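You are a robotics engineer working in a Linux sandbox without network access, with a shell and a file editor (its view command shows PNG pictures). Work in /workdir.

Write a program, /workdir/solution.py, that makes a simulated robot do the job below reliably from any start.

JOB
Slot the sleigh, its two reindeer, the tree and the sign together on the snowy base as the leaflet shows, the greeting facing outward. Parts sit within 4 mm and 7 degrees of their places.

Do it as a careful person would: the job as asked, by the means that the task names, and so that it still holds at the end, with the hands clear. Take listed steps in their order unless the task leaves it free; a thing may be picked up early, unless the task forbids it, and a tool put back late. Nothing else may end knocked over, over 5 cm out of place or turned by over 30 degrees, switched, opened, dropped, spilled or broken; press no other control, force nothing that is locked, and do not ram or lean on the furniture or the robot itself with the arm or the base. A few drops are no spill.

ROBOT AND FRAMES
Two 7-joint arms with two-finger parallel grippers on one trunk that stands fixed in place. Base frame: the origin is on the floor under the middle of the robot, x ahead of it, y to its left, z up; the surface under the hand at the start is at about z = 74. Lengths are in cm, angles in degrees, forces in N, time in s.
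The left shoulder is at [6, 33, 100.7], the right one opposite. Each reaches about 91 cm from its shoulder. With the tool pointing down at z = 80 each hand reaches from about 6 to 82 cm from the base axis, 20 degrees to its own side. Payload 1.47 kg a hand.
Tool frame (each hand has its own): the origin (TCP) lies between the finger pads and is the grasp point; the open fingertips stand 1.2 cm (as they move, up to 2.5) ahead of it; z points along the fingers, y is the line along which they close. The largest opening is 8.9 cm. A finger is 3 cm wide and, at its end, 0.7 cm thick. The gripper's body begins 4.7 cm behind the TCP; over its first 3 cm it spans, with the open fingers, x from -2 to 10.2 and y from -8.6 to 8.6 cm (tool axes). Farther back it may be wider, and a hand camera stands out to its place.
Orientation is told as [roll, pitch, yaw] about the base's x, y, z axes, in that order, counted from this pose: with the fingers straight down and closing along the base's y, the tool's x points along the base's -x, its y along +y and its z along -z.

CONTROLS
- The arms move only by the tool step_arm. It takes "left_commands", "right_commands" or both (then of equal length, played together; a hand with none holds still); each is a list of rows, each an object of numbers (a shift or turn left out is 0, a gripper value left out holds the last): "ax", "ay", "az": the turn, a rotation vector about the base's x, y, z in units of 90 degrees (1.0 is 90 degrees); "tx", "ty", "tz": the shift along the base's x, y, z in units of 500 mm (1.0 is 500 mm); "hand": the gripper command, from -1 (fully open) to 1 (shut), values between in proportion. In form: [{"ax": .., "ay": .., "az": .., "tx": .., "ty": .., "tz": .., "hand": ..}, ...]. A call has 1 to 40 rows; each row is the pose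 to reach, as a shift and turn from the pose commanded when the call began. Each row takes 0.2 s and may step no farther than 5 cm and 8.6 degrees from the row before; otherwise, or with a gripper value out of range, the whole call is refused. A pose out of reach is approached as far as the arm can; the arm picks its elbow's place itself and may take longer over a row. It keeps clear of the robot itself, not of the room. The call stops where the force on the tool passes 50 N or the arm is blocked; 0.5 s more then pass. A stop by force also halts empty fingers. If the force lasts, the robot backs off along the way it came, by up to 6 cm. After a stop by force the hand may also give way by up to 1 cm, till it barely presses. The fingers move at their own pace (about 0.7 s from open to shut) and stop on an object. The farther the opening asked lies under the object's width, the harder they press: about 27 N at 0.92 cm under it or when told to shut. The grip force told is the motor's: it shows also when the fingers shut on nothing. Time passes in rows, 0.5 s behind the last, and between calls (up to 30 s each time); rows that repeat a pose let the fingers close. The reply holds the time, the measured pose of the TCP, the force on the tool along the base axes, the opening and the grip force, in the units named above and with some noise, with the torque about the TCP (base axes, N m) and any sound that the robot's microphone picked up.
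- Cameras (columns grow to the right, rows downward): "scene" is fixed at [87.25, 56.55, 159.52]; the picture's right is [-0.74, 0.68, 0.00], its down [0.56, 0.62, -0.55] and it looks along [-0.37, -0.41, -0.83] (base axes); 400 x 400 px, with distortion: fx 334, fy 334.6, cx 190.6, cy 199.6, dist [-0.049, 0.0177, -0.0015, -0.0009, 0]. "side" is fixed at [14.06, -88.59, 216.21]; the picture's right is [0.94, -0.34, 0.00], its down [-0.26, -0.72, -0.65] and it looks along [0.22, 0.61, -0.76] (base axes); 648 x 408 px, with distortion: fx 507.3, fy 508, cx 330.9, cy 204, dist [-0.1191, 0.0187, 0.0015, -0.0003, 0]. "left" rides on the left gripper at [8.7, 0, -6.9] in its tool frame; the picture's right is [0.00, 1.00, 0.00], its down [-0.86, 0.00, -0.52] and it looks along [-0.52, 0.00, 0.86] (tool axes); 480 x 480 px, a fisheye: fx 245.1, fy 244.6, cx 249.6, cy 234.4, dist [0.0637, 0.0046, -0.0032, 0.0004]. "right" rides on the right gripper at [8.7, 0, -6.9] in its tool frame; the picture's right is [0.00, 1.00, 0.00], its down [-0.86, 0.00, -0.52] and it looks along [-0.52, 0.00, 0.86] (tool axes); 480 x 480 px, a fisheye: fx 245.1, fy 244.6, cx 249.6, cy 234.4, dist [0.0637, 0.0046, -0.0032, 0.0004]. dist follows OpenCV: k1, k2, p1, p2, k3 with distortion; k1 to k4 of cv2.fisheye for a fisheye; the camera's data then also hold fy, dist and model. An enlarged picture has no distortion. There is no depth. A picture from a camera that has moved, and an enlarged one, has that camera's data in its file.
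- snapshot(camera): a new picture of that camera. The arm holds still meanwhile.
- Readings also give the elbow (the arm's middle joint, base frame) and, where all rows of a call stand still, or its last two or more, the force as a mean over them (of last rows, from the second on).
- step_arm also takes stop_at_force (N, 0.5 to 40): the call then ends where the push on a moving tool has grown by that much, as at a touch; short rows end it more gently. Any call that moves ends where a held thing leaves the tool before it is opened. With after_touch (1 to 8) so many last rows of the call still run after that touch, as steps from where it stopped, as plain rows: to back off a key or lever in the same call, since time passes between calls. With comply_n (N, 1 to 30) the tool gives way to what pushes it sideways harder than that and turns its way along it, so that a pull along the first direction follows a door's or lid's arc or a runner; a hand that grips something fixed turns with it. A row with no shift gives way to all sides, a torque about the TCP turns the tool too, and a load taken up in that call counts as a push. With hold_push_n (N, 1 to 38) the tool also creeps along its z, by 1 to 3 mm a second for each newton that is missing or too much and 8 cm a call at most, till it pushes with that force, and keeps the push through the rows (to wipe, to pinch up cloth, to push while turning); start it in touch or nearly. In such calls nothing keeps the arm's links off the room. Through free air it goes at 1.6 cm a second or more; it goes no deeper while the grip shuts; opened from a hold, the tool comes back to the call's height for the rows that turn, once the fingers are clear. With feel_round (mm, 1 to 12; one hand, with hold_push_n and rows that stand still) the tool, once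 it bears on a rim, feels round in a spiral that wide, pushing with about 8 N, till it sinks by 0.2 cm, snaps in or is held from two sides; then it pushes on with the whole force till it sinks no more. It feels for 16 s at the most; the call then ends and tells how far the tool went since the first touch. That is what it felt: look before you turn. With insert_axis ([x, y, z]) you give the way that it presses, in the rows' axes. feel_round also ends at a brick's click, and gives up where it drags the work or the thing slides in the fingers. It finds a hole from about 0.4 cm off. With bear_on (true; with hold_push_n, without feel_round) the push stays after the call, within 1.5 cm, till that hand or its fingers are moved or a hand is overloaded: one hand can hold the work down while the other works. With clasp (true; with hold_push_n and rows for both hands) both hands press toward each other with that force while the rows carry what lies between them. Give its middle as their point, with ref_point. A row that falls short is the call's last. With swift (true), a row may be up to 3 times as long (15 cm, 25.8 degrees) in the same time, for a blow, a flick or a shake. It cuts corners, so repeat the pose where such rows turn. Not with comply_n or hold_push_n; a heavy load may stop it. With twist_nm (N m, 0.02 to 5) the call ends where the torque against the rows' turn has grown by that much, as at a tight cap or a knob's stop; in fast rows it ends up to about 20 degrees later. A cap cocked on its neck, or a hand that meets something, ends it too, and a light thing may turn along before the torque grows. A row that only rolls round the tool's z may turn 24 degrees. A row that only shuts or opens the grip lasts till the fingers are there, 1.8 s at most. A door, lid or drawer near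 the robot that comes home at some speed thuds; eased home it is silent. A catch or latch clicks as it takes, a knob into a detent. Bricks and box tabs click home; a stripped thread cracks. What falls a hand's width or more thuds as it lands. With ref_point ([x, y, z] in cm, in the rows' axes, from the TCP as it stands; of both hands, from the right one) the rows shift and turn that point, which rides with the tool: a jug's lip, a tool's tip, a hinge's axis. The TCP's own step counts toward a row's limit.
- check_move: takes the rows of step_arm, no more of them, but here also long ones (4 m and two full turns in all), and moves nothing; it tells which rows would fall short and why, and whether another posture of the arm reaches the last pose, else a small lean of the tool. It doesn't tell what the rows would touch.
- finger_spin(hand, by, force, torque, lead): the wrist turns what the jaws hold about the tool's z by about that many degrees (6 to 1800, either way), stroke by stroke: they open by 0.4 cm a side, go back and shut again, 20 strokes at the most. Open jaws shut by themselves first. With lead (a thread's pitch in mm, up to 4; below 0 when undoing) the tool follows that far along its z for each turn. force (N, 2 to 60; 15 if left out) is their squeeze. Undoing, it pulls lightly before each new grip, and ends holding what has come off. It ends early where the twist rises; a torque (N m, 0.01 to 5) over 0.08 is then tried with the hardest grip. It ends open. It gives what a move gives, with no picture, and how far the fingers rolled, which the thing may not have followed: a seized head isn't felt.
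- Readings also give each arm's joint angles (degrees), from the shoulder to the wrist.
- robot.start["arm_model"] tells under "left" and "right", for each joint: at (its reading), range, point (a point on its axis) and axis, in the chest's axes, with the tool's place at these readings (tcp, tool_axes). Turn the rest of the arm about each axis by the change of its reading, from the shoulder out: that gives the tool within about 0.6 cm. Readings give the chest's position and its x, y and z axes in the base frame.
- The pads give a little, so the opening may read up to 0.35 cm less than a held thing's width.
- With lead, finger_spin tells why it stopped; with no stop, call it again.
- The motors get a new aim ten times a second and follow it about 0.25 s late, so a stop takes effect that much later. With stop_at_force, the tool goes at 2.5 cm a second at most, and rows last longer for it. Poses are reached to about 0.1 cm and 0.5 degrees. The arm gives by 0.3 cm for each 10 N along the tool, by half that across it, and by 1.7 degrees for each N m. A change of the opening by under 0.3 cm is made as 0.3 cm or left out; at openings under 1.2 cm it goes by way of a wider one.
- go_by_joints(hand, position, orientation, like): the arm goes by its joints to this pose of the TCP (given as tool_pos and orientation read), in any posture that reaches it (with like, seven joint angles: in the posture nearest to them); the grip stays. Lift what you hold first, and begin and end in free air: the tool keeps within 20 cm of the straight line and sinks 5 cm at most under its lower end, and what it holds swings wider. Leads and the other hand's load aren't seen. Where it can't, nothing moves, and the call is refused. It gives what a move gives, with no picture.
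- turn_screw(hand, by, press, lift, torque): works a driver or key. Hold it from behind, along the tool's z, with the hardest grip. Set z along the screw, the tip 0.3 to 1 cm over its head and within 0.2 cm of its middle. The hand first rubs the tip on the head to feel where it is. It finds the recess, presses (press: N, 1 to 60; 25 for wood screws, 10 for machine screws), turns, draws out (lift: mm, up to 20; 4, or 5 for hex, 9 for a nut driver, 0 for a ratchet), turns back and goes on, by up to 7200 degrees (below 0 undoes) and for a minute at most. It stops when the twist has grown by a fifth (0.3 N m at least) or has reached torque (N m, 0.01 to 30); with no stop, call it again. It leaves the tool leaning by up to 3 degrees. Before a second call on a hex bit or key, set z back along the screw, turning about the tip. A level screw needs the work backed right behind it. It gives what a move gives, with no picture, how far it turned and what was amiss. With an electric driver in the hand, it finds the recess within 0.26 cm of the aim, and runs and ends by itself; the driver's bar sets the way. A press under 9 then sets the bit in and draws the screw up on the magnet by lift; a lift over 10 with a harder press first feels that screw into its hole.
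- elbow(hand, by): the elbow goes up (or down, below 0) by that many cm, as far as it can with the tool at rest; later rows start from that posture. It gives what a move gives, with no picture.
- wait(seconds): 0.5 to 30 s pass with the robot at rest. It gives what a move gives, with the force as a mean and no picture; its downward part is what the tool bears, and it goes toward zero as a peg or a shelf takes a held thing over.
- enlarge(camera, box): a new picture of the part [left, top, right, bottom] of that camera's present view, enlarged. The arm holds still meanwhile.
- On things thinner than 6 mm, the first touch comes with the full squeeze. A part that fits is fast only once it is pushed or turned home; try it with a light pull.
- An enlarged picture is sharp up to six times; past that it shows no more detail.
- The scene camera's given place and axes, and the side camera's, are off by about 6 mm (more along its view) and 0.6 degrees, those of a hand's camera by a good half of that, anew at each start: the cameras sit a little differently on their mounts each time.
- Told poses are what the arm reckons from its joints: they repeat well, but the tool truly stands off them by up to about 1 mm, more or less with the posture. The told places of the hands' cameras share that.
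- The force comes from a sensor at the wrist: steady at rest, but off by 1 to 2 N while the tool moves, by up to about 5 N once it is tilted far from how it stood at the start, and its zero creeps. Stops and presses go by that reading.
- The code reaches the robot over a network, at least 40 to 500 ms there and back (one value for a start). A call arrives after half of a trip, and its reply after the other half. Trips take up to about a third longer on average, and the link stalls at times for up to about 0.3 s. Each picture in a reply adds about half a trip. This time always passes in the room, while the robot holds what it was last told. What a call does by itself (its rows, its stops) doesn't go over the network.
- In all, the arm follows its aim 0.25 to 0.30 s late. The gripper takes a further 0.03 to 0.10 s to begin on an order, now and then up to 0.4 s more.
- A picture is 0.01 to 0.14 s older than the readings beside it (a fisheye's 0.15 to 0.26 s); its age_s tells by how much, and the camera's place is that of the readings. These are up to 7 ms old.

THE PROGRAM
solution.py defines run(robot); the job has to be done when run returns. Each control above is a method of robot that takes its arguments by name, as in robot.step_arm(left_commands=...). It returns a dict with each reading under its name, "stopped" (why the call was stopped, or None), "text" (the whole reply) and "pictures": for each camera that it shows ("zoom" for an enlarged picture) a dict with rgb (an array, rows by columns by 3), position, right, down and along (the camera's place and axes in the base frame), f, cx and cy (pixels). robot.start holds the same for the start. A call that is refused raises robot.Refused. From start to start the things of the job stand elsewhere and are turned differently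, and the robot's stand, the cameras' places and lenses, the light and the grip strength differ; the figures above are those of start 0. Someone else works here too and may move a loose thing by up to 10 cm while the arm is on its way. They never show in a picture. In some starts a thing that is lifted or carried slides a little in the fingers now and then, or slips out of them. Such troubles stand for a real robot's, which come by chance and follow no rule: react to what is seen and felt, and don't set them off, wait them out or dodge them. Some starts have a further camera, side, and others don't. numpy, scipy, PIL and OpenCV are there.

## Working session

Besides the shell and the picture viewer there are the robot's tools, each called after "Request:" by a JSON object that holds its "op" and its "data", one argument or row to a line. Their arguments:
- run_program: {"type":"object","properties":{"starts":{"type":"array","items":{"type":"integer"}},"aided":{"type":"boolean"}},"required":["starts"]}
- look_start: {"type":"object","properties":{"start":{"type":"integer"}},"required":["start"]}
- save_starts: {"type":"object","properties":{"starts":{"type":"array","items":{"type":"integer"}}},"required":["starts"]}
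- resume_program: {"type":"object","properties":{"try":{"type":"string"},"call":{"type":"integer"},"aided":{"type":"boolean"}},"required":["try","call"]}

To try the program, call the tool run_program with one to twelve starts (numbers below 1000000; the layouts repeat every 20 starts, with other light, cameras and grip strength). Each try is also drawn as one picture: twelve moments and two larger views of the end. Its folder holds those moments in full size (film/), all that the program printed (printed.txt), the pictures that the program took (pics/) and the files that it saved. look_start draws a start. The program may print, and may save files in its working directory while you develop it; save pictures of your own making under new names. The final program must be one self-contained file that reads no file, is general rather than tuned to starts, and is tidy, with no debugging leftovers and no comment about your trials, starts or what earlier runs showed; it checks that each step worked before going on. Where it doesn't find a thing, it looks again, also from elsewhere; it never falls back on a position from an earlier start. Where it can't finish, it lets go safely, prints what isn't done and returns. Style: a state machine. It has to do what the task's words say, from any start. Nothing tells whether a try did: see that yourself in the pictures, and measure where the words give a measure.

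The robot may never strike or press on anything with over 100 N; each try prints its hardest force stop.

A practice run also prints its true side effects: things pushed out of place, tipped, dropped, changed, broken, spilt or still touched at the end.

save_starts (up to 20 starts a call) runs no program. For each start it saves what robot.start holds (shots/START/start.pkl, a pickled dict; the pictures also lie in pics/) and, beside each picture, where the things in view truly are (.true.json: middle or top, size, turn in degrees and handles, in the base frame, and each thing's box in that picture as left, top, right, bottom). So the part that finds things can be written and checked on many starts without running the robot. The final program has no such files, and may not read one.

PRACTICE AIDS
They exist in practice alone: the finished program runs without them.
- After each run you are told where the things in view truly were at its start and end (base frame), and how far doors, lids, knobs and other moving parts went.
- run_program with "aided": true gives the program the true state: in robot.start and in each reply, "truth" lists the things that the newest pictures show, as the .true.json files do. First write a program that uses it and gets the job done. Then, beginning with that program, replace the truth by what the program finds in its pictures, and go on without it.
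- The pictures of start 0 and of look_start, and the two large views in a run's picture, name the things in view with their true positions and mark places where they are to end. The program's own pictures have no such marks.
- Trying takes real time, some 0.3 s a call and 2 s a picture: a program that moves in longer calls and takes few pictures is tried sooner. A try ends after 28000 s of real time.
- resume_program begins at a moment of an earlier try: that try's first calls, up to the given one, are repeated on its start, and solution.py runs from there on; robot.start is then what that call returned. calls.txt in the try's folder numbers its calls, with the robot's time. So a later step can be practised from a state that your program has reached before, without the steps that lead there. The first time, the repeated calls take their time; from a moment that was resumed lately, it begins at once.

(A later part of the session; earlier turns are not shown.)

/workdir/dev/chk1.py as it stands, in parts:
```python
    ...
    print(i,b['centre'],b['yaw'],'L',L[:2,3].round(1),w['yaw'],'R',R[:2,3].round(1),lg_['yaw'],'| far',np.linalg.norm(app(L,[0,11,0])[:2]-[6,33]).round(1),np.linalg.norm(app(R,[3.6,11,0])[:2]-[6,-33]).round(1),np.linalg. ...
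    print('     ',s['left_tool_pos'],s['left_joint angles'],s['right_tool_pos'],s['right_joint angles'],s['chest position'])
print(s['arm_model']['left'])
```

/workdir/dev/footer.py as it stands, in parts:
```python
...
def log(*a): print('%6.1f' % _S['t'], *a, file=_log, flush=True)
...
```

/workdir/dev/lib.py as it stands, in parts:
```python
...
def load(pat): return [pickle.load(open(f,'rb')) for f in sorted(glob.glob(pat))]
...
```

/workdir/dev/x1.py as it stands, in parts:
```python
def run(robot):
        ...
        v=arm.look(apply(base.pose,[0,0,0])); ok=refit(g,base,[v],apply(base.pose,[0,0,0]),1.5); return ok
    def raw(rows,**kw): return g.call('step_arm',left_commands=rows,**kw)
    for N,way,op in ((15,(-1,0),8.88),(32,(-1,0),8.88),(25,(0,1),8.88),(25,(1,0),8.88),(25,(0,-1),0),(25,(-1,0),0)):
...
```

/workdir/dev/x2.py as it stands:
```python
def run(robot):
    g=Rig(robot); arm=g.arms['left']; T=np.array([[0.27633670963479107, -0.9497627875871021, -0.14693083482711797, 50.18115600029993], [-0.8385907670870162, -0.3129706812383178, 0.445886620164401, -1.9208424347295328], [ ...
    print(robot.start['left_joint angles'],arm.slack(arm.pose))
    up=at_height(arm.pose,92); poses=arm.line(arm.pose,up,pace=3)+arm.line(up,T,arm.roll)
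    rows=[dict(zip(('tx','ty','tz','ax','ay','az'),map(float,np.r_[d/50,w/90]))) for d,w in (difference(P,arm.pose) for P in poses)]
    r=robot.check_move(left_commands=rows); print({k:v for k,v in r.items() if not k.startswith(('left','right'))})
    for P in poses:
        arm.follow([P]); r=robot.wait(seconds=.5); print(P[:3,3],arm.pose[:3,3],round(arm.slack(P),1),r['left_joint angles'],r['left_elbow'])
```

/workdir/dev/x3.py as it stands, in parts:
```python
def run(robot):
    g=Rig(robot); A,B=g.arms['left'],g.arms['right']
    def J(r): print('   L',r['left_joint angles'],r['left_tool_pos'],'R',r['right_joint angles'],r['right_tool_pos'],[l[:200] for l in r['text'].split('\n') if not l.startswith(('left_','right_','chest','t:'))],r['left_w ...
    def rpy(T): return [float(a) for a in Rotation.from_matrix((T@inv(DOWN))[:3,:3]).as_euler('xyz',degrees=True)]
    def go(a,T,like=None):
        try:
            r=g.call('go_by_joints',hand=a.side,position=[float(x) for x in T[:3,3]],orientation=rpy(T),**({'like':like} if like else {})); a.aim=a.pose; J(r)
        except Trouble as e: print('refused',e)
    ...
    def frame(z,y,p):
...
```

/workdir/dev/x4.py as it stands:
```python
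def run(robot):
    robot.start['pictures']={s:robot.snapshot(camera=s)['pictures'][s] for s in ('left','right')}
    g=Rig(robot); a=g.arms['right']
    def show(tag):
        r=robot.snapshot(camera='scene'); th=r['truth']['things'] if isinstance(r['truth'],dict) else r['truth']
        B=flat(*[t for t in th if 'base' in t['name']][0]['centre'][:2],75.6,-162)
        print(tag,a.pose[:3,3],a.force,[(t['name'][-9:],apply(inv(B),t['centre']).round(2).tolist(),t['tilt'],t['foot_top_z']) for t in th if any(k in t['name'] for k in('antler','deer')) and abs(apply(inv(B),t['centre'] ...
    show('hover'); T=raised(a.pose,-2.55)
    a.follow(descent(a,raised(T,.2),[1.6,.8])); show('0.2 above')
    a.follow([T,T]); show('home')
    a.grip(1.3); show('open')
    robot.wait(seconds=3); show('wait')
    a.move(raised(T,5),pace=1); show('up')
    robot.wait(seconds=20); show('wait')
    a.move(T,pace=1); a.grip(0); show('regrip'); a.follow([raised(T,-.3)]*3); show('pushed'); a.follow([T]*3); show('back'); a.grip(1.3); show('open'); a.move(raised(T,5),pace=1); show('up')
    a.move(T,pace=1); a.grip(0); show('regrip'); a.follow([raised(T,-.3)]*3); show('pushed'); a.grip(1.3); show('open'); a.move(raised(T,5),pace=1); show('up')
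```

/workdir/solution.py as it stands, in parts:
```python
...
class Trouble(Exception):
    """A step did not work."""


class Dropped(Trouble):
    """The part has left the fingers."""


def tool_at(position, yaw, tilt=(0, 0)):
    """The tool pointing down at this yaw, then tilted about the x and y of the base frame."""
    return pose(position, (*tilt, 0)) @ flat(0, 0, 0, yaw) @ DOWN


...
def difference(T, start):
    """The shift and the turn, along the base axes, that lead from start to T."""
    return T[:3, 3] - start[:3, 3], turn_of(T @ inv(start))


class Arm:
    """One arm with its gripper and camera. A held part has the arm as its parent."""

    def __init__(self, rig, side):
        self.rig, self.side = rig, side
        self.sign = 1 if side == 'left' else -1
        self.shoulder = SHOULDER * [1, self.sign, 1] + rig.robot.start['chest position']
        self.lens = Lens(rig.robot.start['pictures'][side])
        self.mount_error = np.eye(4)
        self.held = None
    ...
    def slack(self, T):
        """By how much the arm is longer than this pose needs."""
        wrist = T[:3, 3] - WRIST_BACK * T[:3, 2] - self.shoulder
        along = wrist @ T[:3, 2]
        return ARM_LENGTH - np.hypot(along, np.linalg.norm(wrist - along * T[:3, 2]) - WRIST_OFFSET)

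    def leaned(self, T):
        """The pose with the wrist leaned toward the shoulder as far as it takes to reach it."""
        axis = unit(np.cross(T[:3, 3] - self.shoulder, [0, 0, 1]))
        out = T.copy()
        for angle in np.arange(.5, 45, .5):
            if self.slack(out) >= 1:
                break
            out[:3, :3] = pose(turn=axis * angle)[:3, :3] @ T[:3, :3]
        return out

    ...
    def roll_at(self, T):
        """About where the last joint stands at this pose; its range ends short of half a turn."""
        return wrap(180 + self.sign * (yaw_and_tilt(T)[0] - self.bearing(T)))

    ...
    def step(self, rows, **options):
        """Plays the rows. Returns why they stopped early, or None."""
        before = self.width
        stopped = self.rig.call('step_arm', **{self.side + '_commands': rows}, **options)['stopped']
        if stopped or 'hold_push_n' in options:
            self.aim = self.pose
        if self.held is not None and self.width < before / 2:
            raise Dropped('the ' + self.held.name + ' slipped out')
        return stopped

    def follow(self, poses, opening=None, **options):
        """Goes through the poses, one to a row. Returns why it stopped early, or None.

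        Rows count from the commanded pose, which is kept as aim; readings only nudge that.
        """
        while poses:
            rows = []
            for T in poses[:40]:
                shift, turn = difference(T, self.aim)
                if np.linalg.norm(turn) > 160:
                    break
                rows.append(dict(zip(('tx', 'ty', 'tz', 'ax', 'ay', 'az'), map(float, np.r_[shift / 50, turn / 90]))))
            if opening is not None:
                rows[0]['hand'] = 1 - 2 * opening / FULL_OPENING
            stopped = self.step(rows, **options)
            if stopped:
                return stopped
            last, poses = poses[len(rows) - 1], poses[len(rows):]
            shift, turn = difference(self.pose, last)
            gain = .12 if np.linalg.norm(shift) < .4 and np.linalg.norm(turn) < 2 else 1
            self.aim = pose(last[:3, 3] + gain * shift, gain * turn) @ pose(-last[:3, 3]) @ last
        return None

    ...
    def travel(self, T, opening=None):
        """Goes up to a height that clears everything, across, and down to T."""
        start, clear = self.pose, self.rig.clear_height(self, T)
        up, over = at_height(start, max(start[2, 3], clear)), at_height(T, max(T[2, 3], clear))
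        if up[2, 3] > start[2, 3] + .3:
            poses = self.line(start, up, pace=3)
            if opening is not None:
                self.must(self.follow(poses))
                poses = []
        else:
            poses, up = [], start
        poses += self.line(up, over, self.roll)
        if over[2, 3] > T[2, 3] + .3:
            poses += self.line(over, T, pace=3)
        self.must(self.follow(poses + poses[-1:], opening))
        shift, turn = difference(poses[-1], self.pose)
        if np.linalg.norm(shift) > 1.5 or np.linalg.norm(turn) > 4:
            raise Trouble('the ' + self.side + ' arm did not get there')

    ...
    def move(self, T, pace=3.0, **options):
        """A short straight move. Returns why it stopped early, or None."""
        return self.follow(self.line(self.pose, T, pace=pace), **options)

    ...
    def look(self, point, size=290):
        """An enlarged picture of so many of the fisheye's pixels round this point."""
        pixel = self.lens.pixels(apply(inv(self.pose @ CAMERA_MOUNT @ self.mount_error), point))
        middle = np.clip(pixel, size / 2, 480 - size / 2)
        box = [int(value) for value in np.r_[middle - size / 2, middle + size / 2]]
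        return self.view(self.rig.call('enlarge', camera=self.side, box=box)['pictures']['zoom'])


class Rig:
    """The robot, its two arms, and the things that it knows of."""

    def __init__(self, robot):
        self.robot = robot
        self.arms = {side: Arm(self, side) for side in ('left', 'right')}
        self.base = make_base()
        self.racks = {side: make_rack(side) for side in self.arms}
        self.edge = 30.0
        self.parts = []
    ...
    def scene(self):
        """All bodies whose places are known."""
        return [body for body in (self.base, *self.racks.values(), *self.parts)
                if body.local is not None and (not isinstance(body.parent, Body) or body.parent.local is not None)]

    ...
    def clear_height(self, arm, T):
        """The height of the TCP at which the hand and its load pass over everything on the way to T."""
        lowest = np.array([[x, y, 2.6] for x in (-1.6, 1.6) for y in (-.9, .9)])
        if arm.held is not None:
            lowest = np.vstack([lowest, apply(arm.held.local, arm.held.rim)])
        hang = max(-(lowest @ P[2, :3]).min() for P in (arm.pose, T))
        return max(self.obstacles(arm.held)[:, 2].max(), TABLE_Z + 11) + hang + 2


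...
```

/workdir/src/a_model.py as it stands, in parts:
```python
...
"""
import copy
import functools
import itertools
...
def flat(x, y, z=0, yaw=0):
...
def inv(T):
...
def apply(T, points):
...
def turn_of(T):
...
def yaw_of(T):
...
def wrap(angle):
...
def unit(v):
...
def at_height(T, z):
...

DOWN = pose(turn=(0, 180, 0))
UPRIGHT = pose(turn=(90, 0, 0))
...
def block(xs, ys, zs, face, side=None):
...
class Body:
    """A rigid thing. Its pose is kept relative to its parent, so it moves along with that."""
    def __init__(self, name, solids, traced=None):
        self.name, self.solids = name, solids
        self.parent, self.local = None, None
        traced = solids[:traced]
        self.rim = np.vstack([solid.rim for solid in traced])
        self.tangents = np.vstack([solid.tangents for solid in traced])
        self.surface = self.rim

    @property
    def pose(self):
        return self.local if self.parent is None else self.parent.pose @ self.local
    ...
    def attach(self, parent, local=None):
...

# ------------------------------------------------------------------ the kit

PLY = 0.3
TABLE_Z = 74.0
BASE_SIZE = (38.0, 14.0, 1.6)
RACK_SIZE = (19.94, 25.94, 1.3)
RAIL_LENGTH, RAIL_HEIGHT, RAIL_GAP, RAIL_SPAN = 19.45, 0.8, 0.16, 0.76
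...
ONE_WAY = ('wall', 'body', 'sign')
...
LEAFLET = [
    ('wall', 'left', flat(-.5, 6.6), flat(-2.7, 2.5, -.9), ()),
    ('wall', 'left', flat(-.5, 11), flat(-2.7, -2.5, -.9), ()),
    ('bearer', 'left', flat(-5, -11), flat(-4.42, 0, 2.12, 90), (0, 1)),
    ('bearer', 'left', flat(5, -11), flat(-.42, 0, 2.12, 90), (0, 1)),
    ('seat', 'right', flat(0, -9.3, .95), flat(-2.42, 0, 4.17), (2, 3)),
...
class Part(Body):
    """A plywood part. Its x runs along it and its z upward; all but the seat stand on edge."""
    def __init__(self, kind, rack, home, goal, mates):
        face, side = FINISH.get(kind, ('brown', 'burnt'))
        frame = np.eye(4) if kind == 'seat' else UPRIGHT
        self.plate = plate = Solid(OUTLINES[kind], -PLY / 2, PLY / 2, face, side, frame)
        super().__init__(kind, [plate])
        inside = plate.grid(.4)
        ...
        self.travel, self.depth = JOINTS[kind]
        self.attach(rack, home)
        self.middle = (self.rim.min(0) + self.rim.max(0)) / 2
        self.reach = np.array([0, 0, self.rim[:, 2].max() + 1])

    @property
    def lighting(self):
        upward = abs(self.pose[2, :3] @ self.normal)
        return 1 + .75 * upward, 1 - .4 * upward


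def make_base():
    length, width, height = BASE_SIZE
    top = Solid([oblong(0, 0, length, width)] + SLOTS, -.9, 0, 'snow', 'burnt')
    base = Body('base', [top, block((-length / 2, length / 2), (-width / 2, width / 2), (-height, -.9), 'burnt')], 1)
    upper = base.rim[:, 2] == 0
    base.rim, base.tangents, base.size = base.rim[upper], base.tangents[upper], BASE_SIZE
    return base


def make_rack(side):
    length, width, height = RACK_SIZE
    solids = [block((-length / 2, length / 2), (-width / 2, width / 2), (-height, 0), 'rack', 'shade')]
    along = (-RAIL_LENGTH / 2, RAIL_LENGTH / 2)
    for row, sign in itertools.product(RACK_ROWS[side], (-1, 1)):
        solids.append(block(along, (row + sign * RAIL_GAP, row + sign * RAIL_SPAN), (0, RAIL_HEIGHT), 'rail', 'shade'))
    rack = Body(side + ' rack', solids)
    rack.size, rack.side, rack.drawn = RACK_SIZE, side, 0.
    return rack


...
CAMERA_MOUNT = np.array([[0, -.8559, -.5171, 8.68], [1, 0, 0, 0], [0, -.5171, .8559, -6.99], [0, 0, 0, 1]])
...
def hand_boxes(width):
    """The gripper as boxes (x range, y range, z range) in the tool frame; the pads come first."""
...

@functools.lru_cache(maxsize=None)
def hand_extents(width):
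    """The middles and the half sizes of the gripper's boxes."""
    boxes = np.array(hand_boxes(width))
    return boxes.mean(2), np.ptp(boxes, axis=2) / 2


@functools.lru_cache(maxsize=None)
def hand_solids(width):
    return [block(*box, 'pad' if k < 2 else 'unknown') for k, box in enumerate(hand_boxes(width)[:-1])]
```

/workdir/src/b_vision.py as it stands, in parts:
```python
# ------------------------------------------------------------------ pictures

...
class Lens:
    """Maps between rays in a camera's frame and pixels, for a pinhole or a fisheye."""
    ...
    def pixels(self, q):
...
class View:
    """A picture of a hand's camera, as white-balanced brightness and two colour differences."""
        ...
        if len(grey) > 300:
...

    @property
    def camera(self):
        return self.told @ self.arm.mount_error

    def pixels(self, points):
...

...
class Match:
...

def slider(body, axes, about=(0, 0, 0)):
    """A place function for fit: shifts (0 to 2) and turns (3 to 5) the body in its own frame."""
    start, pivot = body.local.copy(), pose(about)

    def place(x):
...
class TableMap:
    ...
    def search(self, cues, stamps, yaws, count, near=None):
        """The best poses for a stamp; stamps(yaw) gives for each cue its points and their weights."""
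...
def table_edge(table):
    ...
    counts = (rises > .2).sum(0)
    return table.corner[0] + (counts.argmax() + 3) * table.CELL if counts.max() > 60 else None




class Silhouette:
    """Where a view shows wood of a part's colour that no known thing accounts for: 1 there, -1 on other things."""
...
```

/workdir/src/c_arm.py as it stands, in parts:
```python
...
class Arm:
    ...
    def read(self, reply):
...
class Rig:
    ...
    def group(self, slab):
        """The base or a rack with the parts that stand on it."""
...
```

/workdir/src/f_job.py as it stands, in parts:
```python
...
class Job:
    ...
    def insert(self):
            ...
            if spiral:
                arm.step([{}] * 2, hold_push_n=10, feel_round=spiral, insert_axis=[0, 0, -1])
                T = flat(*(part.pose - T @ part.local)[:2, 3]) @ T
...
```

View /workdir/start0/pics/000_side.png

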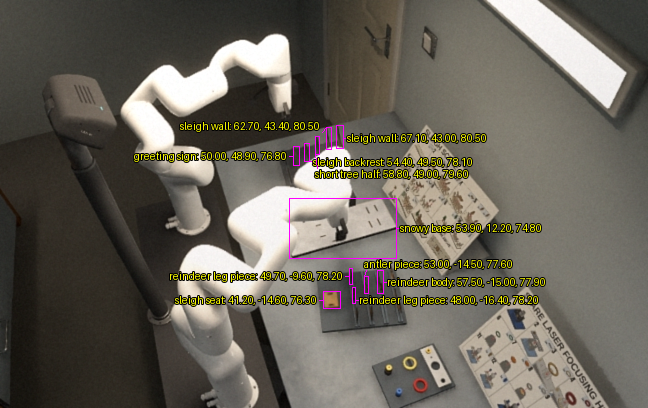

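```bash
cd /workdir/runs; grep -n "TROUBLE" 012_*/log.txt | cut -c1-170 | head -30; tail -22 012_start28/log.txt | cut -c1-220; grep -h -o "stopped[^']*" 012_*/log.txt | sed 's/[0-9.]\+/N/g' | sort | uniq -c | sort -rn | head; python -c "import numpy,scipy,cv2; print(numpy.__version__,scipy.__version__,cv2.__version__)"
```

```text
012_start10/log.txt:601: 978.1 TROUBLE the short tree slipped out
012_start20/log.txt:245: 344.1 TROUBLE the backrest slipped out
012_start20/log.txt:650: 902.0 TROUBLE stopped in row 8 (left hand): the force on the tool changed by as much as was asked; the commanded pose now lies on the row's line,
012_start22/log.txt:279: 379.7 TROUBLE stopped in row 7 (left hand): the force on the tool changed by as much as was asked; the commanded pose now lies on the row's line,
012_start27/log.txt:261: 373.2 TROUBLE the left arm did not get there
012_start29/log.txt:225: 315.7 TROUBLE stopped in row 9 (left hand): the force on the tool changed by as much as was asked; the commanded pose now lies on the row's line,
012_start31/log.txt:284: 379.5 TROUBLE the left arm did not get there
012_start32/log.txt:201: 297.4 TROUBLE the bearer slipped out
012_start32/log.txt:372: 503.5 TROUBLE the leg slipped out
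012_start34/log.txt:541: 790.8 TROUBLE the antlers slipped out
 810.8    fit [109] left rack 2 x [-0.25 -0.02  0.08  0.06] sp [0.02 0.01 0.01 0.05] share 0.93 636 sup [0.46 0.96 0.96 0.88] 0.0s
 810.8    fit [109] left rack 2 x [-0.25 -0.02  0.08  0.06] sp [0.02 0.01 0.01 0.05] share 0.93 636 sup [0.46 0.96 0.96 0.88] 0.0s
 812.4    left 4  [54.39 35.95 97.  ] j7 83 w 1.29 F [-0.3  0.4 -0.8]  
 812.4    TRUE sign [-0.  0.  0.] [58.9, 35.7, 76.8] -93.0 90 [75.3, 78.2] model 75.3 78.2
 812.4    fit [110] left rack 2 x [ 0.4   0.01 -0.  ] sp [0.03 0.01 0.08] share 0.99 551 sup [1.   0.99 0.98] 0.0s
 812.4    fit [110] left rack 2 x [ 0.34  0.18 -0.33] sp [0.06 0.01 0.14] share 0.47 464 sup [0.64 0.46 0.44] 0.0s
 812.4    fit [110] left rack 2 x [ 0.41 -0.34 -0.06] sp [0.05 0.01 0.1 ] share 0.61 610 sup [0.35 0.62 0.62] 0.0s
 812.4    fit [110] left rack 2 x [ 0.77  0.19 -2.79] sp [0.08 0.02 0.19] share 0.44 608 sup [0.05 0.4  0.25] 0.0s
 812.4 CHOOSE ('sign', 18)
 812.4 APPROACH ('sign', 18)
 814.6    left 4  [54.39 35.97 91.57] j7 82 w 1.29 F [-0.3  0.5 -0.5]  
 814.6    TRUE sign [0. 0. 0.] [58.9, 35.7, 76.8] -93.0 90 [75.3, 78.2] model 75.3 78.2
 814.6    fit [111] left rack 2 x [-0.25  0.01  0.09  0.  ] sp [0.02 0.01 0.01 0.05] share 0.92 636 sup [0.48 0.96 0.96 0.89] 0.0s
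 814.6    fit [111] left rack 2 x [-0.25  0.01  0.09  0.  ] sp [0.02 0.01 0.01 0.05] share 0.93 636 sup [0.48 0.96 0.96 0.9 ] 0.1s
 816.3    left 4  [54.37 35.95 97.04] j7 83 w 1.29 F [-0.2  0.3 -0.7]  
 816.3    TRUE sign [0. 0. 0.] [58.9, 35.7, 76.8] -93.0 90 [75.3, 78.2] model 75.3 78.2
 816.3    fit [112] left rack 2 x [ 0.39 -0.03 -0.01] sp [0.03 0.01 0.08] share 0.99 551 sup [0.98 0.99 0.98] 0.0s
 816.3    fit [112] left rack 2 x [ 0.3   1.09 -0.03] sp [0.05 0.01 0.1 ] share 0.75 475 sup [0.75 0.74 0.73] 0.0s
 816.3    fit [112] left rack 2 x [ 0.4  -0.38 -0.08] sp [0.05 0.01 0.1 ] share 0.60 610 sup [0.35 0.6  0.59] 0.0s
 816.3    fit [112] left rack 2 x [-0.36 -0.02 -0.  ] sp [0.1  0.02 0.23] share 0.36 608 sup [0.03 0.32 0.25] 0.0s
 816.3 CHOOSE ('sign', 18)
 816.3 GIVE_UP ('sign', 18)
     53 stopped in row N (left hand): the force on the tool changed by as much as was asked; the commanded pose now l
     31 stopped in row N (right hand): the force on the tool changed by as much as was asked; the commanded pose now l
     28 stopped in row N (right hand): the force on the tool changed by as much as was asked; the commanded pose now 
     25 stopped in row N (left hand): the force on the tool changed by as much as was asked; the commanded pose now li
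     14 stopped in row N (left hand): it sank and bears again, or is held from two sides; the commanded pose is now th
      9 stopped in row N (right hand): it sank and bears again, or is held from two sides; the commanded pose is now t
      3 stopped in row N (left hand): the held thing left the tool; the commanded pose is now the measured one
      3 stopped in row N (left hand): the force on the tool changed by as much as was asked; the commanded pose now lies on the row
      2 stopped in row N (right hand): the held thing left the tool; the commanded pose is now the measured one
2.3.5 1.16.1 4.12.0
```

```bash
cd /workdir/runs; sed -n 268,279p 012_start22/log.txt | cut -c1-230; echo; sed -n 214,225p 012_start29/log.txt | cut -c1-230;  echo; sed -n 640,650p 012_start20/log.txt | cut -c1-230
```

```text
 366.4    left 1  [40.13  6.1  84.84] j7 124 w 1.29 F [0.2 0.  0. ]  
 368.6    left 8  [33.2   6.79 89.97] j7 126 w 1.29 F [0.1 0.1 0. ]  
 368.6    TRUE backrest [ 0.1 -0.   0. ] [40.1, 6.0, 82.1] -95.0 90 [79.3, 84.9] model 79.3 84.8
 368.6    fit [45] base 6 x [ 0.06 -0.02  0.07 -0.  ] sp [0.01 0.01 0.01 0.03] share 0.82 1199 sup [0.78 0.88 0.79 0.91] 0.1s
 368.6    fit [45] backrest 1 x [ 0.   -0.01 -0.03  0.52 -0.65  0.36] sp [0.03 0.03 0.05 0.35 0.44 0.29] share 0.92 177 sup [0.98 0.89 0.9  0.87 0.97 0.95] 0.0s
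 368.6 CHOOSE ('backrest', 5)
 368.6 DRAW_BASE ('dashboard', 6)
 375.5    left 17  [45.92 12.58 89.99] j7 21 w 1.29 F [0.1 0.1 0. ]  
 375.5    fit [46] base 6 x [ 0.   -0.05 -0.13  0.01] sp [0.   0.   0.01 0.03] share 0.81 1100 sup [0.82 0.88 0.81 0.91] 0.1s
 377.8    left 7  [45.38  8.03 84.41] j7 27 w 1.29 F [ 0.   0.  -0.1]  
 379.7    left 14 {'stop_at_force': 5} [45.45  8.01 83.39] j7 27 w 1.29 F [-0.4  0.   0. ]  ['stopped in row 7 (left hand): the force on the tool changed by as much as was asked; the commanded pose now li']
 379.7 TROUBLE stopped in row 7 (left hand): the force on the tool changed by as much as was asked; the commanded pose now lies on the row's line, as far along as the tool got

 296.4    TRUE seat [ 0.2 -0.  -0. ] [44.9, 1.1, 79.8] 7.0 0 [79.6, 79.9] model 79.7 80.0
 296.4    fit [34] base 6 x [ 0.22  0.01 -0.15  0.38] sp [0.01 0.01 0.01 0.03] share 0.94 1155 sup [0.92 0.94 0.96 0.95] 0.2s
 296.4    fit [34] seat 1 x [-0.01 -0.02  0.07  0.98 -0.15  0.01] sp [0.03 0.04 0.07 1.15 0.84 0.56] share 0.75 113 sup [0.73 0.83 0.9  0.78 0.91 0.66] 0.0s
 296.4 CHOOSE ('seat', 4)
 296.4 DRAW_BASE ('backrest', 5)
 305.0    right 26  [ 34.7  -41.09  98.22] j7 75 w 6.76 F [ 0.1  0.  -0.3]  
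 307.0    right 7  [ 33.96 -50.    99.97] j7 92 w 6.76 F [ 0.1  0.  -0.1]  
 310.9    left 16  [44.06  8.   89.89] j7 39 w 1.28 F [ 0.3 -0.3 -0.6]  
 310.9    fit [35] base 6 x [-0.03  0.    0.1  -0.04] sp [0.   0.   0.01 0.03] share 0.95 977 sup [0.96 0.96 0.95 0.96] 0.1s
 313.3    left 7  [44.66  3.56 84.42] j7 37 w 1.28 F [-0.2 -0.5 -0.4]  
 315.7    left 14 {'stop_at_force': 5} [44.55  3.65 82.45] j7 36 w 1.28 F [ 0.5 -0.7  1.3]  ['stopped in row 9 (left hand): the force on the tool changed by as much as was asked; the commanded pose now li']
 315.7 TROUBLE stopped in row 9 (left hand): the force on the tool changed by as much as was asked; the commanded pose now lies on the row's line, as far along as the tool got

 891.5    fit [96] star 1 x [ 0.   -0.01 -0.   -0.1   0.   -0.13] sp [0.04 0.03 0.05 0.53 0.87 0.56] share 0.92 119 sup [0.9  0.93 0.83 0.93 0.82 0.85] 0.0s
 891.5 CHOOSE ('star', 17)
 891.5 APPROACH ('sign', 18)
 896.6    left 18  [45.5  49.57 91.93] j7 -65 w 1.27 F [-0.5  0.1  0.1]  
 896.6    TRUE sign [ 0.1 -0.  -0.1] [49.9, 48.9, 76.8] -96.0 92 [75.3, 78.3] model 75.4 78.3
 896.6    fit [97] left rack 2 x [ 0.06 -0.02 -0.06  0.09] sp [0.01 0.01 0.01 0.04] share 0.92 635 sup [0.96 0.92 0.98 0.96] 0.0s
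 896.6    fit [97] sign 1 x [-0.04 -0.05] sp [0.03 0.01] share 0.70 182 sup [0.9  0.67] 0.0s
 896.6 GRIP ('sign', 18)
 899.6    left 9  [49.9  49.03 81.82] j7 -67 w 1.27 F [-0.1  0.2 -0.2]  
 902.0    left 9 {'stop_at_force': 5} [49.93 49.09 80.36] j7 -67 w 1.32 F [0.4 0.2 0.9]  ['stopped in row 8 (left hand): the force on the tool changed by as much as was asked; the commanded pose now li']
 902.0 TROUBLE stopped in row 8 (left hand): the force on the tool changed by as much as was asked; the commanded pose now lies on the row's line, as far along as the tool got
```

```bash
cd /workdir/dev; export PYTHONDONTWRITEBYTECODE=1; cat > z1.py <<'P'
from lib import *
import re
rows=[]
for d in sorted(glob.glob('/workdir/runs/012_*')):
    L=open(d+'/log.txt').read().split('\n'); last=None; zr=None
    for i,l in enumerate(L):
        m=re.search(r'fit \[(\d+)\] (base|left rack|right rack) ',l)
        if m: last=int(m.group(1))
        if ' GRIP ' in l: nr=last
        if ' RELEASE ' in l and 'err' in L[i-1] and 'stop_at_force' in L[i-1]:
            e=np.array(re.search(r'err \[([^\]]*)\]',L[i-1]).group(1).split(),float); F=np.array(re.search(r'F \[([^\]]*)\]',L[i-1]).group(1).split(),float)
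            if not os.path.exists(d+'/v%03d.pkl'%(last+1)): continue
            r=pickle.load(open(d+'/v%03d.pkl'%(last+1),'rb')); zb=r['bodies'][0][1][2,3]
            k=r['part']; rk=r['bodies'][1 if LEAFLET[k][1]=='left' else 2][1][2,3]
            rows.append((k,e[2]/10,zb-75.6,rk-75.3,F[2]))
R=np.array(rows); R=R[~np.isin(R[:,0],(13,14))]
print(len(R),R.mean(0),R.std(0)); A=np.c_[R[:,2:5],np.ones(len(R))]; c=np.linalg.lstsq(A,R[:,1],rcond=None)[0]; print(c,(R[:,1]-A@c).std())
print('fixed',(R[:,1]+R[:,2]-R[:,3]).mean(),(R[:,1]+R[:,2]-R[:,3]).std())
P
python z1.py
```

```text
145 [7.386 0.035 0.009 0.026 3.245] [5.474 0.219 0.038 0.034 2.876]
[-0.583  0.562 -0.019  0.087] 0.21022753291438237
fixed 0.017530088474915793 0.21854554931947578
```

```bash
cd /workdir; export PYTHONDONTWRITEBYTECODE=1; python - <<'P'
import re
p='src/a_model.py'; s=open(p).read()
s=s.replace("import copy\n","import collections\n")
s=s.replace('''DOWN = pose(turn''','''def shifted(T, shift):
    return pose(shift) @ T


def angle_between(a, b):
    return np.degrees(np.arccos(np.clip((unit(a) * unit(b)).sum(-1), -1, 1)))


UP = np.array([0, 0, 1.])
DOWN = pose(turn''')
s=s.replace("        self.surface = self.rim\n\n    @property\n    def pose","\n    @property\n    def pose")
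s=s.replace('''# ------------------------------------------------------------------ the kit
''','''class Slab(Body):
    """The base or a rack, which stands loose on the table. Its frame lies in its top."""

    def __init__(self, name, solids, size, traced=None):
        super().__init__(name, solids, traced)
        self.size, self.drawn = size, 0.
        self.lows, self.highs = np.array([solid.lo for solid in solids]), np.array([solid.hi for solid in solids])

    def heights(self, points):
        """The height of its top under each point, or else that of the table."""
        local = apply(inv(self.pose), points)[:, None, :2]
        over = ((local > self.lows[:, :2] - .15) & (local < self.highs[:, :2] + .15)).all(2)
        return np.where(over, self.pose[2, 3] + self.highs[:, 2], TABLE_Z).max(1)


# ------------------------------------------------------------------ the kit
''')
s=s.replace('''        self.attach(rack, home)
        self.middle = (self.rim.min(0) + self.rim.max(0)) / 2
        self.reach = np.array([0, 0, self.rim[:, 2].max() + 1])
''','''        self.attach(rack, home)
        self.middle = (self.rim.min(0) + self.rim.max(0)) / 2
        self.top = np.array([0, 0, self.rim[:, 2].max()])
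        self.shelved, self.last_pose = True, None

    @property
    def centre(self):
        return apply(self.pose, self.middle)

    @property
    def goals(self):
        """The poses on the base that are right for this part."""
        return [self.goal] if self.name in ONE_WAY else [self.goal, self.goal @ flat(0, 0, 0, 180)]

    def misfit(self, base):
        """The shift of its middle and the angle by which it stands off its place."""
        errors = [inv(base.pose @ goal) @ self.pose for goal in self.goals]
        error = min(errors, key=lambda T: np.linalg.norm(turn_of(T)))
        return apply(error, self.middle) - self.middle, np.linalg.norm(turn_of(error))

    def lose(self):
        if self.local is not None:
            self.last_pose = self.pose
        self.parent, self.local, self.shelved = None, None, False
''')
s=s.replace('''    base = Body('base', [top, block((-length / 2, length / 2), (-width / 2, width / 2), (-height, -.9), 'burnt')], 1)
    upper = base.rim[:, 2] == 0
    base.rim, base.tangents, base.size = base.rim[upper], base.tangents[upper], BASE_SIZE
''','''    bottom = block((-length / 2, length / 2), (-width / 2, width / 2), (-height, -.9), 'burnt')
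    base = Slab('base', [top, bottom], BASE_SIZE, 1)
    upper = base.rim[:, 2] == 0
    base.rim, base.tangents = base.rim[upper], base.tangents[upper]
''')
s=s.replace('''    rack = Body(side + ' rack', solids)
    rack.size, rack.side, rack.drawn = RACK_SIZE, side, 0.
''','''    if side == 'right':
        solids += [block((x - .3, x + .3), (-10.8, -7.8), (0, RAIL_HEIGHT), 'rail', 'shade') for x in (-1.7, 1.7)]
    rack = Slab(side + ' rack', solids, RACK_SIZE)
    rack.side = side
''')
s=s.replace('''@functools.lru_cache(maxsize=None)
def hand_solids''','''@functools.lru_cache(maxsize=None)
def hand_points(width):
    """Points along all edges of the gripper's boxes."""
    points = []
    for box in hand_boxes(width):
        for a, b in itertools.combinations(np.array(list(itertools.product(*box))), 2):
            if (a != b).sum() == 1:
                points.append(np.linspace(a, b, int(abs(b - a).max() / .8) + 2))
    return np.unique(np.vstack(points), axis=0)


@functools.lru_cache(maxsize=None)
def hand_solids''')
open(p,'w').write(s)

p='src/b_vision.py'; s=open(p).read()
s=s.replace('''def slider(body, axes, about=(0, 0, 0)):
    """A place function for fit: shifts (0 to 2) and turns (3 to 5) the body in its own frame."""
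    start, pivot = body.local.copy(), pose(about)
''','''def slider(body, axes, about=(0, 0, 0), frame=None):
    """A place function for fit: shifts (0 to 2) and turns (3 to 5) the body, about one of its points.

    The axes are the body's own, or those of the given pose.
    """
    start, pivot = body.local.copy(), pose(about)
    if frame is not None:
        pivot[:3, :3] = body.pose[:3, :3].T @ frame[:3, :3]
''')
s=s.replace("else None\n\n\n\n\nclass Silhouette","else None\n\n\nclass Silhouette")
open(p,'w').write(s)
P
cat > src/c_arm.py <<'P'
# ------------------------------------------------------------------ the arms

FULL_OPENING, PLATE_OPENING, RAIL_OPENING = 8.88, 1.3, 2.6
SHOULDER = np.array([6, 33, 0])
WRIST_BACK, WRIST_OFFSET, ARM_LENGTH = 24.7, 7.6, 64.8
PARKING = (34, 50, 101, -90)
EASY_POSTURE = [0, 0, 0, 110, 0, 75, 60]


class Trouble(Exception):
    """A step did not work."""


class Dropped(Trouble):
    """The part has left the fingers."""


def tool_at(position, yaw, tilt=(0, 0)):
    """The tool pointing down at this yaw, then tilted about the x and y of the base frame."""
    return pose(position, (*tilt, 0)) @ flat(0, 0, 0, yaw) @ DOWN


def tilt_of(T):
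    return angle_between(T[..., :3, 2], -UP)


def yaw_and_tilt(T):
    tilt = unit(np.cross(-UP, T[:3, 2])) * tilt_of(T)
    return yaw_of(pose(turn=-tilt) @ T @ DOWN), tilt[:2]


def difference(T, start):
    """The shift and the turn, along the base axes, that lead from start to T."""
    return T[:3, 3] - start[:3, 3], turn_of(T @ inv(start))


def gap_to_line(points, a, b):
    """How near, seen from above, these points come to the line from a to b."""
    points, way = np.atleast_2d(points)[:, :2] - a[:2], b[:2] - a[:2]
    along = np.clip(points @ way / (way @ way + 1e-9), 0, 1)
    return np.linalg.norm(points - along[:, None] * way, axis=1).min()


class Arm:
    """One arm with its gripper and camera. A held part has the arm as its parent."""

    def __init__(self, rig, side):
        self.rig, self.side = rig, side
        self.sign = 1 if side == 'left' else -1
        self.shoulder = SHOULDER * [1, self.sign, 1] + rig.robot.start['chest position']
        self.lens = Lens(rig.robot.start['pictures'][side])
        self.mount_error = np.eye(4)
        self.held, self.held_width = None, 0.
        self.read(rig.robot.start)
        self.aim = self.pose

    def read(self, reply):
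        readings = {key[len(self.side) + 1:]: value for key, value in reply.items() if key.startswith(self.side)}
        if 'tool_pos' not in readings:
            return
        self.width, self.joints = readings['width'], np.array(readings['joint angles'])
        turn = Rotation.from_euler('xyz', readings['orientation'], degrees=True).as_rotvec(degrees=True)
        self.body = Body('hand', hand_solids(self.rounded_width), 2)
        self.body.local = pose(readings['tool_pos'], turn) @ DOWN

    @property
    def pose(self):
        return self.body.pose

    @property
    def rounded_width(self):
        return round(float(np.clip(self.width, 0, FULL_OPENING)), 1)

    @property
    def other(self):
        return self.rig.arms['right' if self.side == 'left' else 'left']

    def on_own_side(self, x, y, z, yaw):
        """A pose given for the left arm, mirrored for the right one."""
        return tool_at((x, self.sign * y, z), self.sign * yaw)

    # -- what it can reach; T may be a stack of poses

    def span(self, T):
        """The line from the shoulder to the wrist."""
        return T[..., :3, 3] - WRIST_BACK * T[..., :3, 2] - self.shoulder

    def slack(self, T):
        """By how much the arm is longer than this pose needs."""
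        along, across = (self.span(T) * T[..., :3, 2]).sum(-1), np.cross(self.span(T), T[..., :3, 2])
        return ARM_LENGTH - np.hypot(along, np.linalg.norm(across, axis=-1) - WRIST_OFFSET)

    def forearm(self, T):
        """About how the forearm points, along the tool's axes, with the elbow up."""
        span = self.span(T)
        bend = np.sqrt(np.maximum(ARM_LENGTH ** 2 - (span ** 2).sum(-1, keepdims=True), 1))
        way = unit(span - bend * unit(np.cross(np.cross(span, UP), span)))
        return np.einsum('...i,...ij->j...', way, T[..., :3, :3])

    def roll_at(self, T):
        """About where the last joint stands at this pose; its range ends short of half a turn."""
        x, y, _ = self.forearm(T)
        return wrap(180 - self.sign * np.degrees(np.arctan2(y, -x)))

    def strain(self, T):
        """A cost for taking the last joint near its ends, and for a straight wrist or a stretched or folded arm."""
        return (np.maximum(abs(self.roll_at(T)) - 125, 0) ** 2 / 200 + 25 * np.maximum(self.forearm(T)[2] - .85, 0)
                + .3 * np.maximum(1.5 - self.slack(T), 0) + .3 * np.maximum(self.slack(T) - 40, 0))

    def leaned(self, T):
        """The pose with the wrist leaned toward the shoulder as far as it takes to reach it."""
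        axis = unit(np.cross(T[:3, 3] - self.shoulder, UP))
        out = T.copy()
        for angle in np.arange(.5, 45, .5):
            if self.slack(out) >= 1:
                break
            out[:3, :3] = pose(turn=axis * angle)[:3, :3] @ T[:3, :3]
        return out

    def hang(self, poses):
        """How far, at most, the hand and its load hang below the TCP at these poses."""
        points = np.vstack([hand_points(self.rounded_width), hand_points(PLATE_OPENING)])
        if self.held is not None:
            points = np.vstack([points, apply(self.held.local, self.held.rim)])
        return -(points @ np.array(poses)[:, 2, :3].T).min()

    def clear_height(self, T):
        """The height of the TCP at which the hand and its load pass over everything on the way to T."""
        top = max(self.rig.obstacles(self.held)[:, 2].max(), TABLE_Z + 11)
        return top + self.hang([self.pose] + self.line(self.pose, T, self.joints[6])) + 2

    # -- moving

    def step(self, rows, **options):
        """Plays the rows. Returns why they stopped early, or None."""
        stopped = self.rig.call('step_arm', **{self.side + '_commands': rows}, **options)['stopped']
        if stopped or 'hold_push_n' in options:
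            self.aim = self.pose
        self.rig.check_loads()
        return stopped

    def follow(self, poses, opening=None, **options):
        """Goes through the poses, one to a row. Returns why it stopped early, or None.

        Rows count from the commanded pose, which is kept as aim; readings only nudge that.
        """
        while poses:
            rows = []
            for T in poses[:40]:
                shift, turn = difference(T, self.aim)
                if np.linalg.norm(turn) > 160:
                    break
                rows.append(dict(zip(('tx', 'ty', 'tz', 'ax', 'ay', 'az'), map(float, np.r_[shift / 50, turn / 90]))))
            if opening is not None:
                rows[0]['hand'] = float(1 - 2 * opening / FULL_OPENING)
            stopped = self.step(rows, **options)
            if stopped:
                return stopped
            last, poses = poses[len(rows) - 1], poses[len(rows):]
            shift, turn = difference(self.pose, last)
            gain = .12 if np.linalg.norm(shift) < .4 and np.linalg.norm(turn) < 2 else 1
            self.aim = pose(last[:3, 3] + gain * shift, gain * turn) @ pose(-last[:3, 3]) @ last
        return None

    def line(self, start, end, roll=None, pace=4.0):
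        """Rows along the straight line; from this roll they turn the way that keeps the last joint in range."""
        (yaw, tilt), (end_yaw, end_tilt) = yaw_and_tilt(start), yaw_and_tilt(end)
        shift, spin = end[:3, 3] - start[:3, 3], wrap(end_yaw - yaw)

        def at(share):
            return self.leaned(tool_at(start[:3, 3] + share * shift, yaw + share * spin, tilt + share * (end_tilt - tilt)))

        if roll is not None:
            rolls = self.roll_at(np.array([at(share) for share in np.linspace(0, 1, 16)]))
            spin -= 360 * self.sign * round((roll + wrap(np.diff(np.r_[roll, rolls])).sum()) / 360)
        count = int(max(np.linalg.norm(shift) * 8 / pace, abs(spin), np.linalg.norm(end_tilt - tilt), 1))
        fine = [at(share) for share in np.arange(1, count + 1) / count]
        sizes = [max(np.linalg.norm(d) / pace, np.linalg.norm(w) / 7) for d, w in map(difference, fine, [start] + fine)]
        done = np.cumsum(sizes)
        rows = int(np.ceil(done[-1] * 1.15 + 1))
        marks = done[-1] * (np.arange(1, rows) - .5) / max(rows - 1, 1)
        return [fine[k] for k in np.searchsorted(done, marks)] + [fine[-1]]

    @staticmethod
    def must(stopped):
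        if stopped:
            raise Trouble(stopped)

    def move(self, T, pace=3.0, **options):
        """A short straight move. Returns why it stopped early, or None."""
        return self.follow(self.line(self.pose, T, pace=pace), **options)

    def travel(self, T, opening=None):
        """Goes up to a height that clears everything, across, and down to T."""
        if self.held is None and abs(self.joints[[0, 2, 4]]).max() > 115:
            self.unwind()
        self.other.make_way(self.pose[:3, 3], T[:3, 3])
        self.fly(T, opening)

    def fly(self, T, opening=None):
        start, clear = self.pose, self.clear_height(T)
        up, over, poses = start, at_height(T, max(T[2, 3], clear)), []
        if clear > start[2, 3] + .3:
            up = at_height(start, clear)
            poses = self.line(start, up, pace=3)
            if opening is not None:
                self.must(self.follow(poses))
                poses = []
        poses += self.line(up, over, self.joints[6])
        if over[2, 3] > T[2, 3] + .3:
            poses += self.line(over, T, pace=3)
        self.must(self.follow(poses + poses[-1:], opening))
        shift, turn = difference(poses[-1], self.pose)
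        if np.linalg.norm(shift) > 1.5 or np.linalg.norm(turn) > 4:
            raise Trouble('the ' + self.side + ' arm did not get there')

    def park(self):
        parking = self.on_own_side(*PARKING)
        if np.linalg.norm(self.pose[:3, 3] - parking[:3, 3]) > 3:
            self.fly(parking)

    def make_way(self, start, end):
        """Parks the arm if the other hand would come near it on this line."""
        hand = apply(self.pose, [[0, 0, 0], [0, 0, -WRIST_BACK]])
        if self.held is None and gap_to_line(hand, start, end) < min(20, gap_to_line(hand, start, start) - 1):
            self.park()

    def unwind(self):
        """Parks the arm in a posture that leaves all its joints room to turn."""
        parking = self.on_own_side(*PARKING)
        height = max(self.clear_height(parking) + 6, parking[2, 3])
        if self.pose[2, 3] < height - 3:
            self.move(at_height(self.pose, height))
        orientation = Rotation.from_matrix((parking @ DOWN)[:3, :3]).as_euler('xyz', degrees=True)
        try:
            self.rig.call('go_by_joints', hand=self.side, position=at_height(parking, height)[:3, 3].tolist(),
                          orientation=orientation.tolist(), like=EASY_POSTURE)
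            self.aim = self.pose
        except Trouble:
            self.park()

    def grip(self, opening):
        self.step([{'hand': float(1 - 2 * opening / FULL_OPENING)}])

    def take(self, part, grasp):
        """Notes that the pads hold the part, which they have drawn into line with this grasp."""
        error = inv(self.pose) @ part.pose @ grasp
        if isinstance(part.parent, Arm):
            part.parent.held = None
        part.attach(self, pose(error[:3, 3] * [1, 0, 1], turn_of(error) * [0, 1, 0]) @ inv(grasp))
        self.held, self.held_width, part.shelved = part, self.width, False

    # -- looking

    def view(self, picture):
        return View(picture, self, self.pose, [arm.body for arm in self.rig.arms.values()])

    def snapshot(self):
        return self.view(self.rig.call('snapshot', camera=self.side)['pictures'][self.side])

    def look(self, point, size=290):
        """An enlarged picture of so many of the fisheye's pixels round this point."""
        pixel = self.lens.pixels(apply(inv(self.pose @ CAMERA_MOUNT @ self.mount_error), point))
        middle = np.clip(pixel, size / 2, 480 - size / 2)
        box = [int(value) for value in np.r_[middle - size / 2, middle + size / 2]]
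        return self.view(self.rig.call('enlarge', camera=self.side, box=box)['pictures']['zoom'])


class Rig:
    """The robot, its two arms, and the things that it knows of."""

    def __init__(self, robot):
        self.robot = robot
        self.arms = {side: Arm(self, side) for side in ('left', 'right')}
        self.base = make_base()
        self.racks = {side: make_rack(side) for side in self.arms}
        self.slabs = [self.base, *self.racks.values()]
        self.edge = 30.0
        self.parts = []
        for kind, side, home, goal, mates in LEAFLET:
            self.parts.append(Part(kind, self.racks[side], home, goal, [self.parts[k] for k in mates]))

    def call(self, control, **arguments):
        try:
            reply = getattr(self.robot, control)(**arguments)
        except self.robot.Refused as refusal:
            raise Trouble(str(refusal)) from refusal
        for arm in self.arms.values():
            arm.read(reply)
        return reply

    def check_loads(self):
        for arm in self.arms.values():
            if arm.held is not None and arm.width < arm.held_width / 2:
                part, arm.held = arm.held, None
                part.lose()
                raise Dropped('the ' + part.name + ' slipped out')

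    def group(self, slab):
        """The base or a rack with the parts that stand or lie on it."""
        return [slab] + [part for part in self.parts if part.parent is slab]

    @property
    def scene(self):
        """All bodies whose places are known."""
        return [body for body in self.slabs + self.parts
                if body.local is not None and (not isinstance(body.parent, Body) or body.parent.local is not None)]

    def obstacles(self, *but):
        """Points all over the parts."""
        parts = [body for body in self.scene if isinstance(body, Part) and body not in but]
        return np.vstack([apply(part.pose, part.surface) for part in parts] + [[0, 0, TABLE_Z]])

    def ground(self, points):
        """The height of the table, the base or a rack under each point."""
        return np.max([slab.heights(points) for slab in self.slabs], 0)
P
```

```text
(no output)
```

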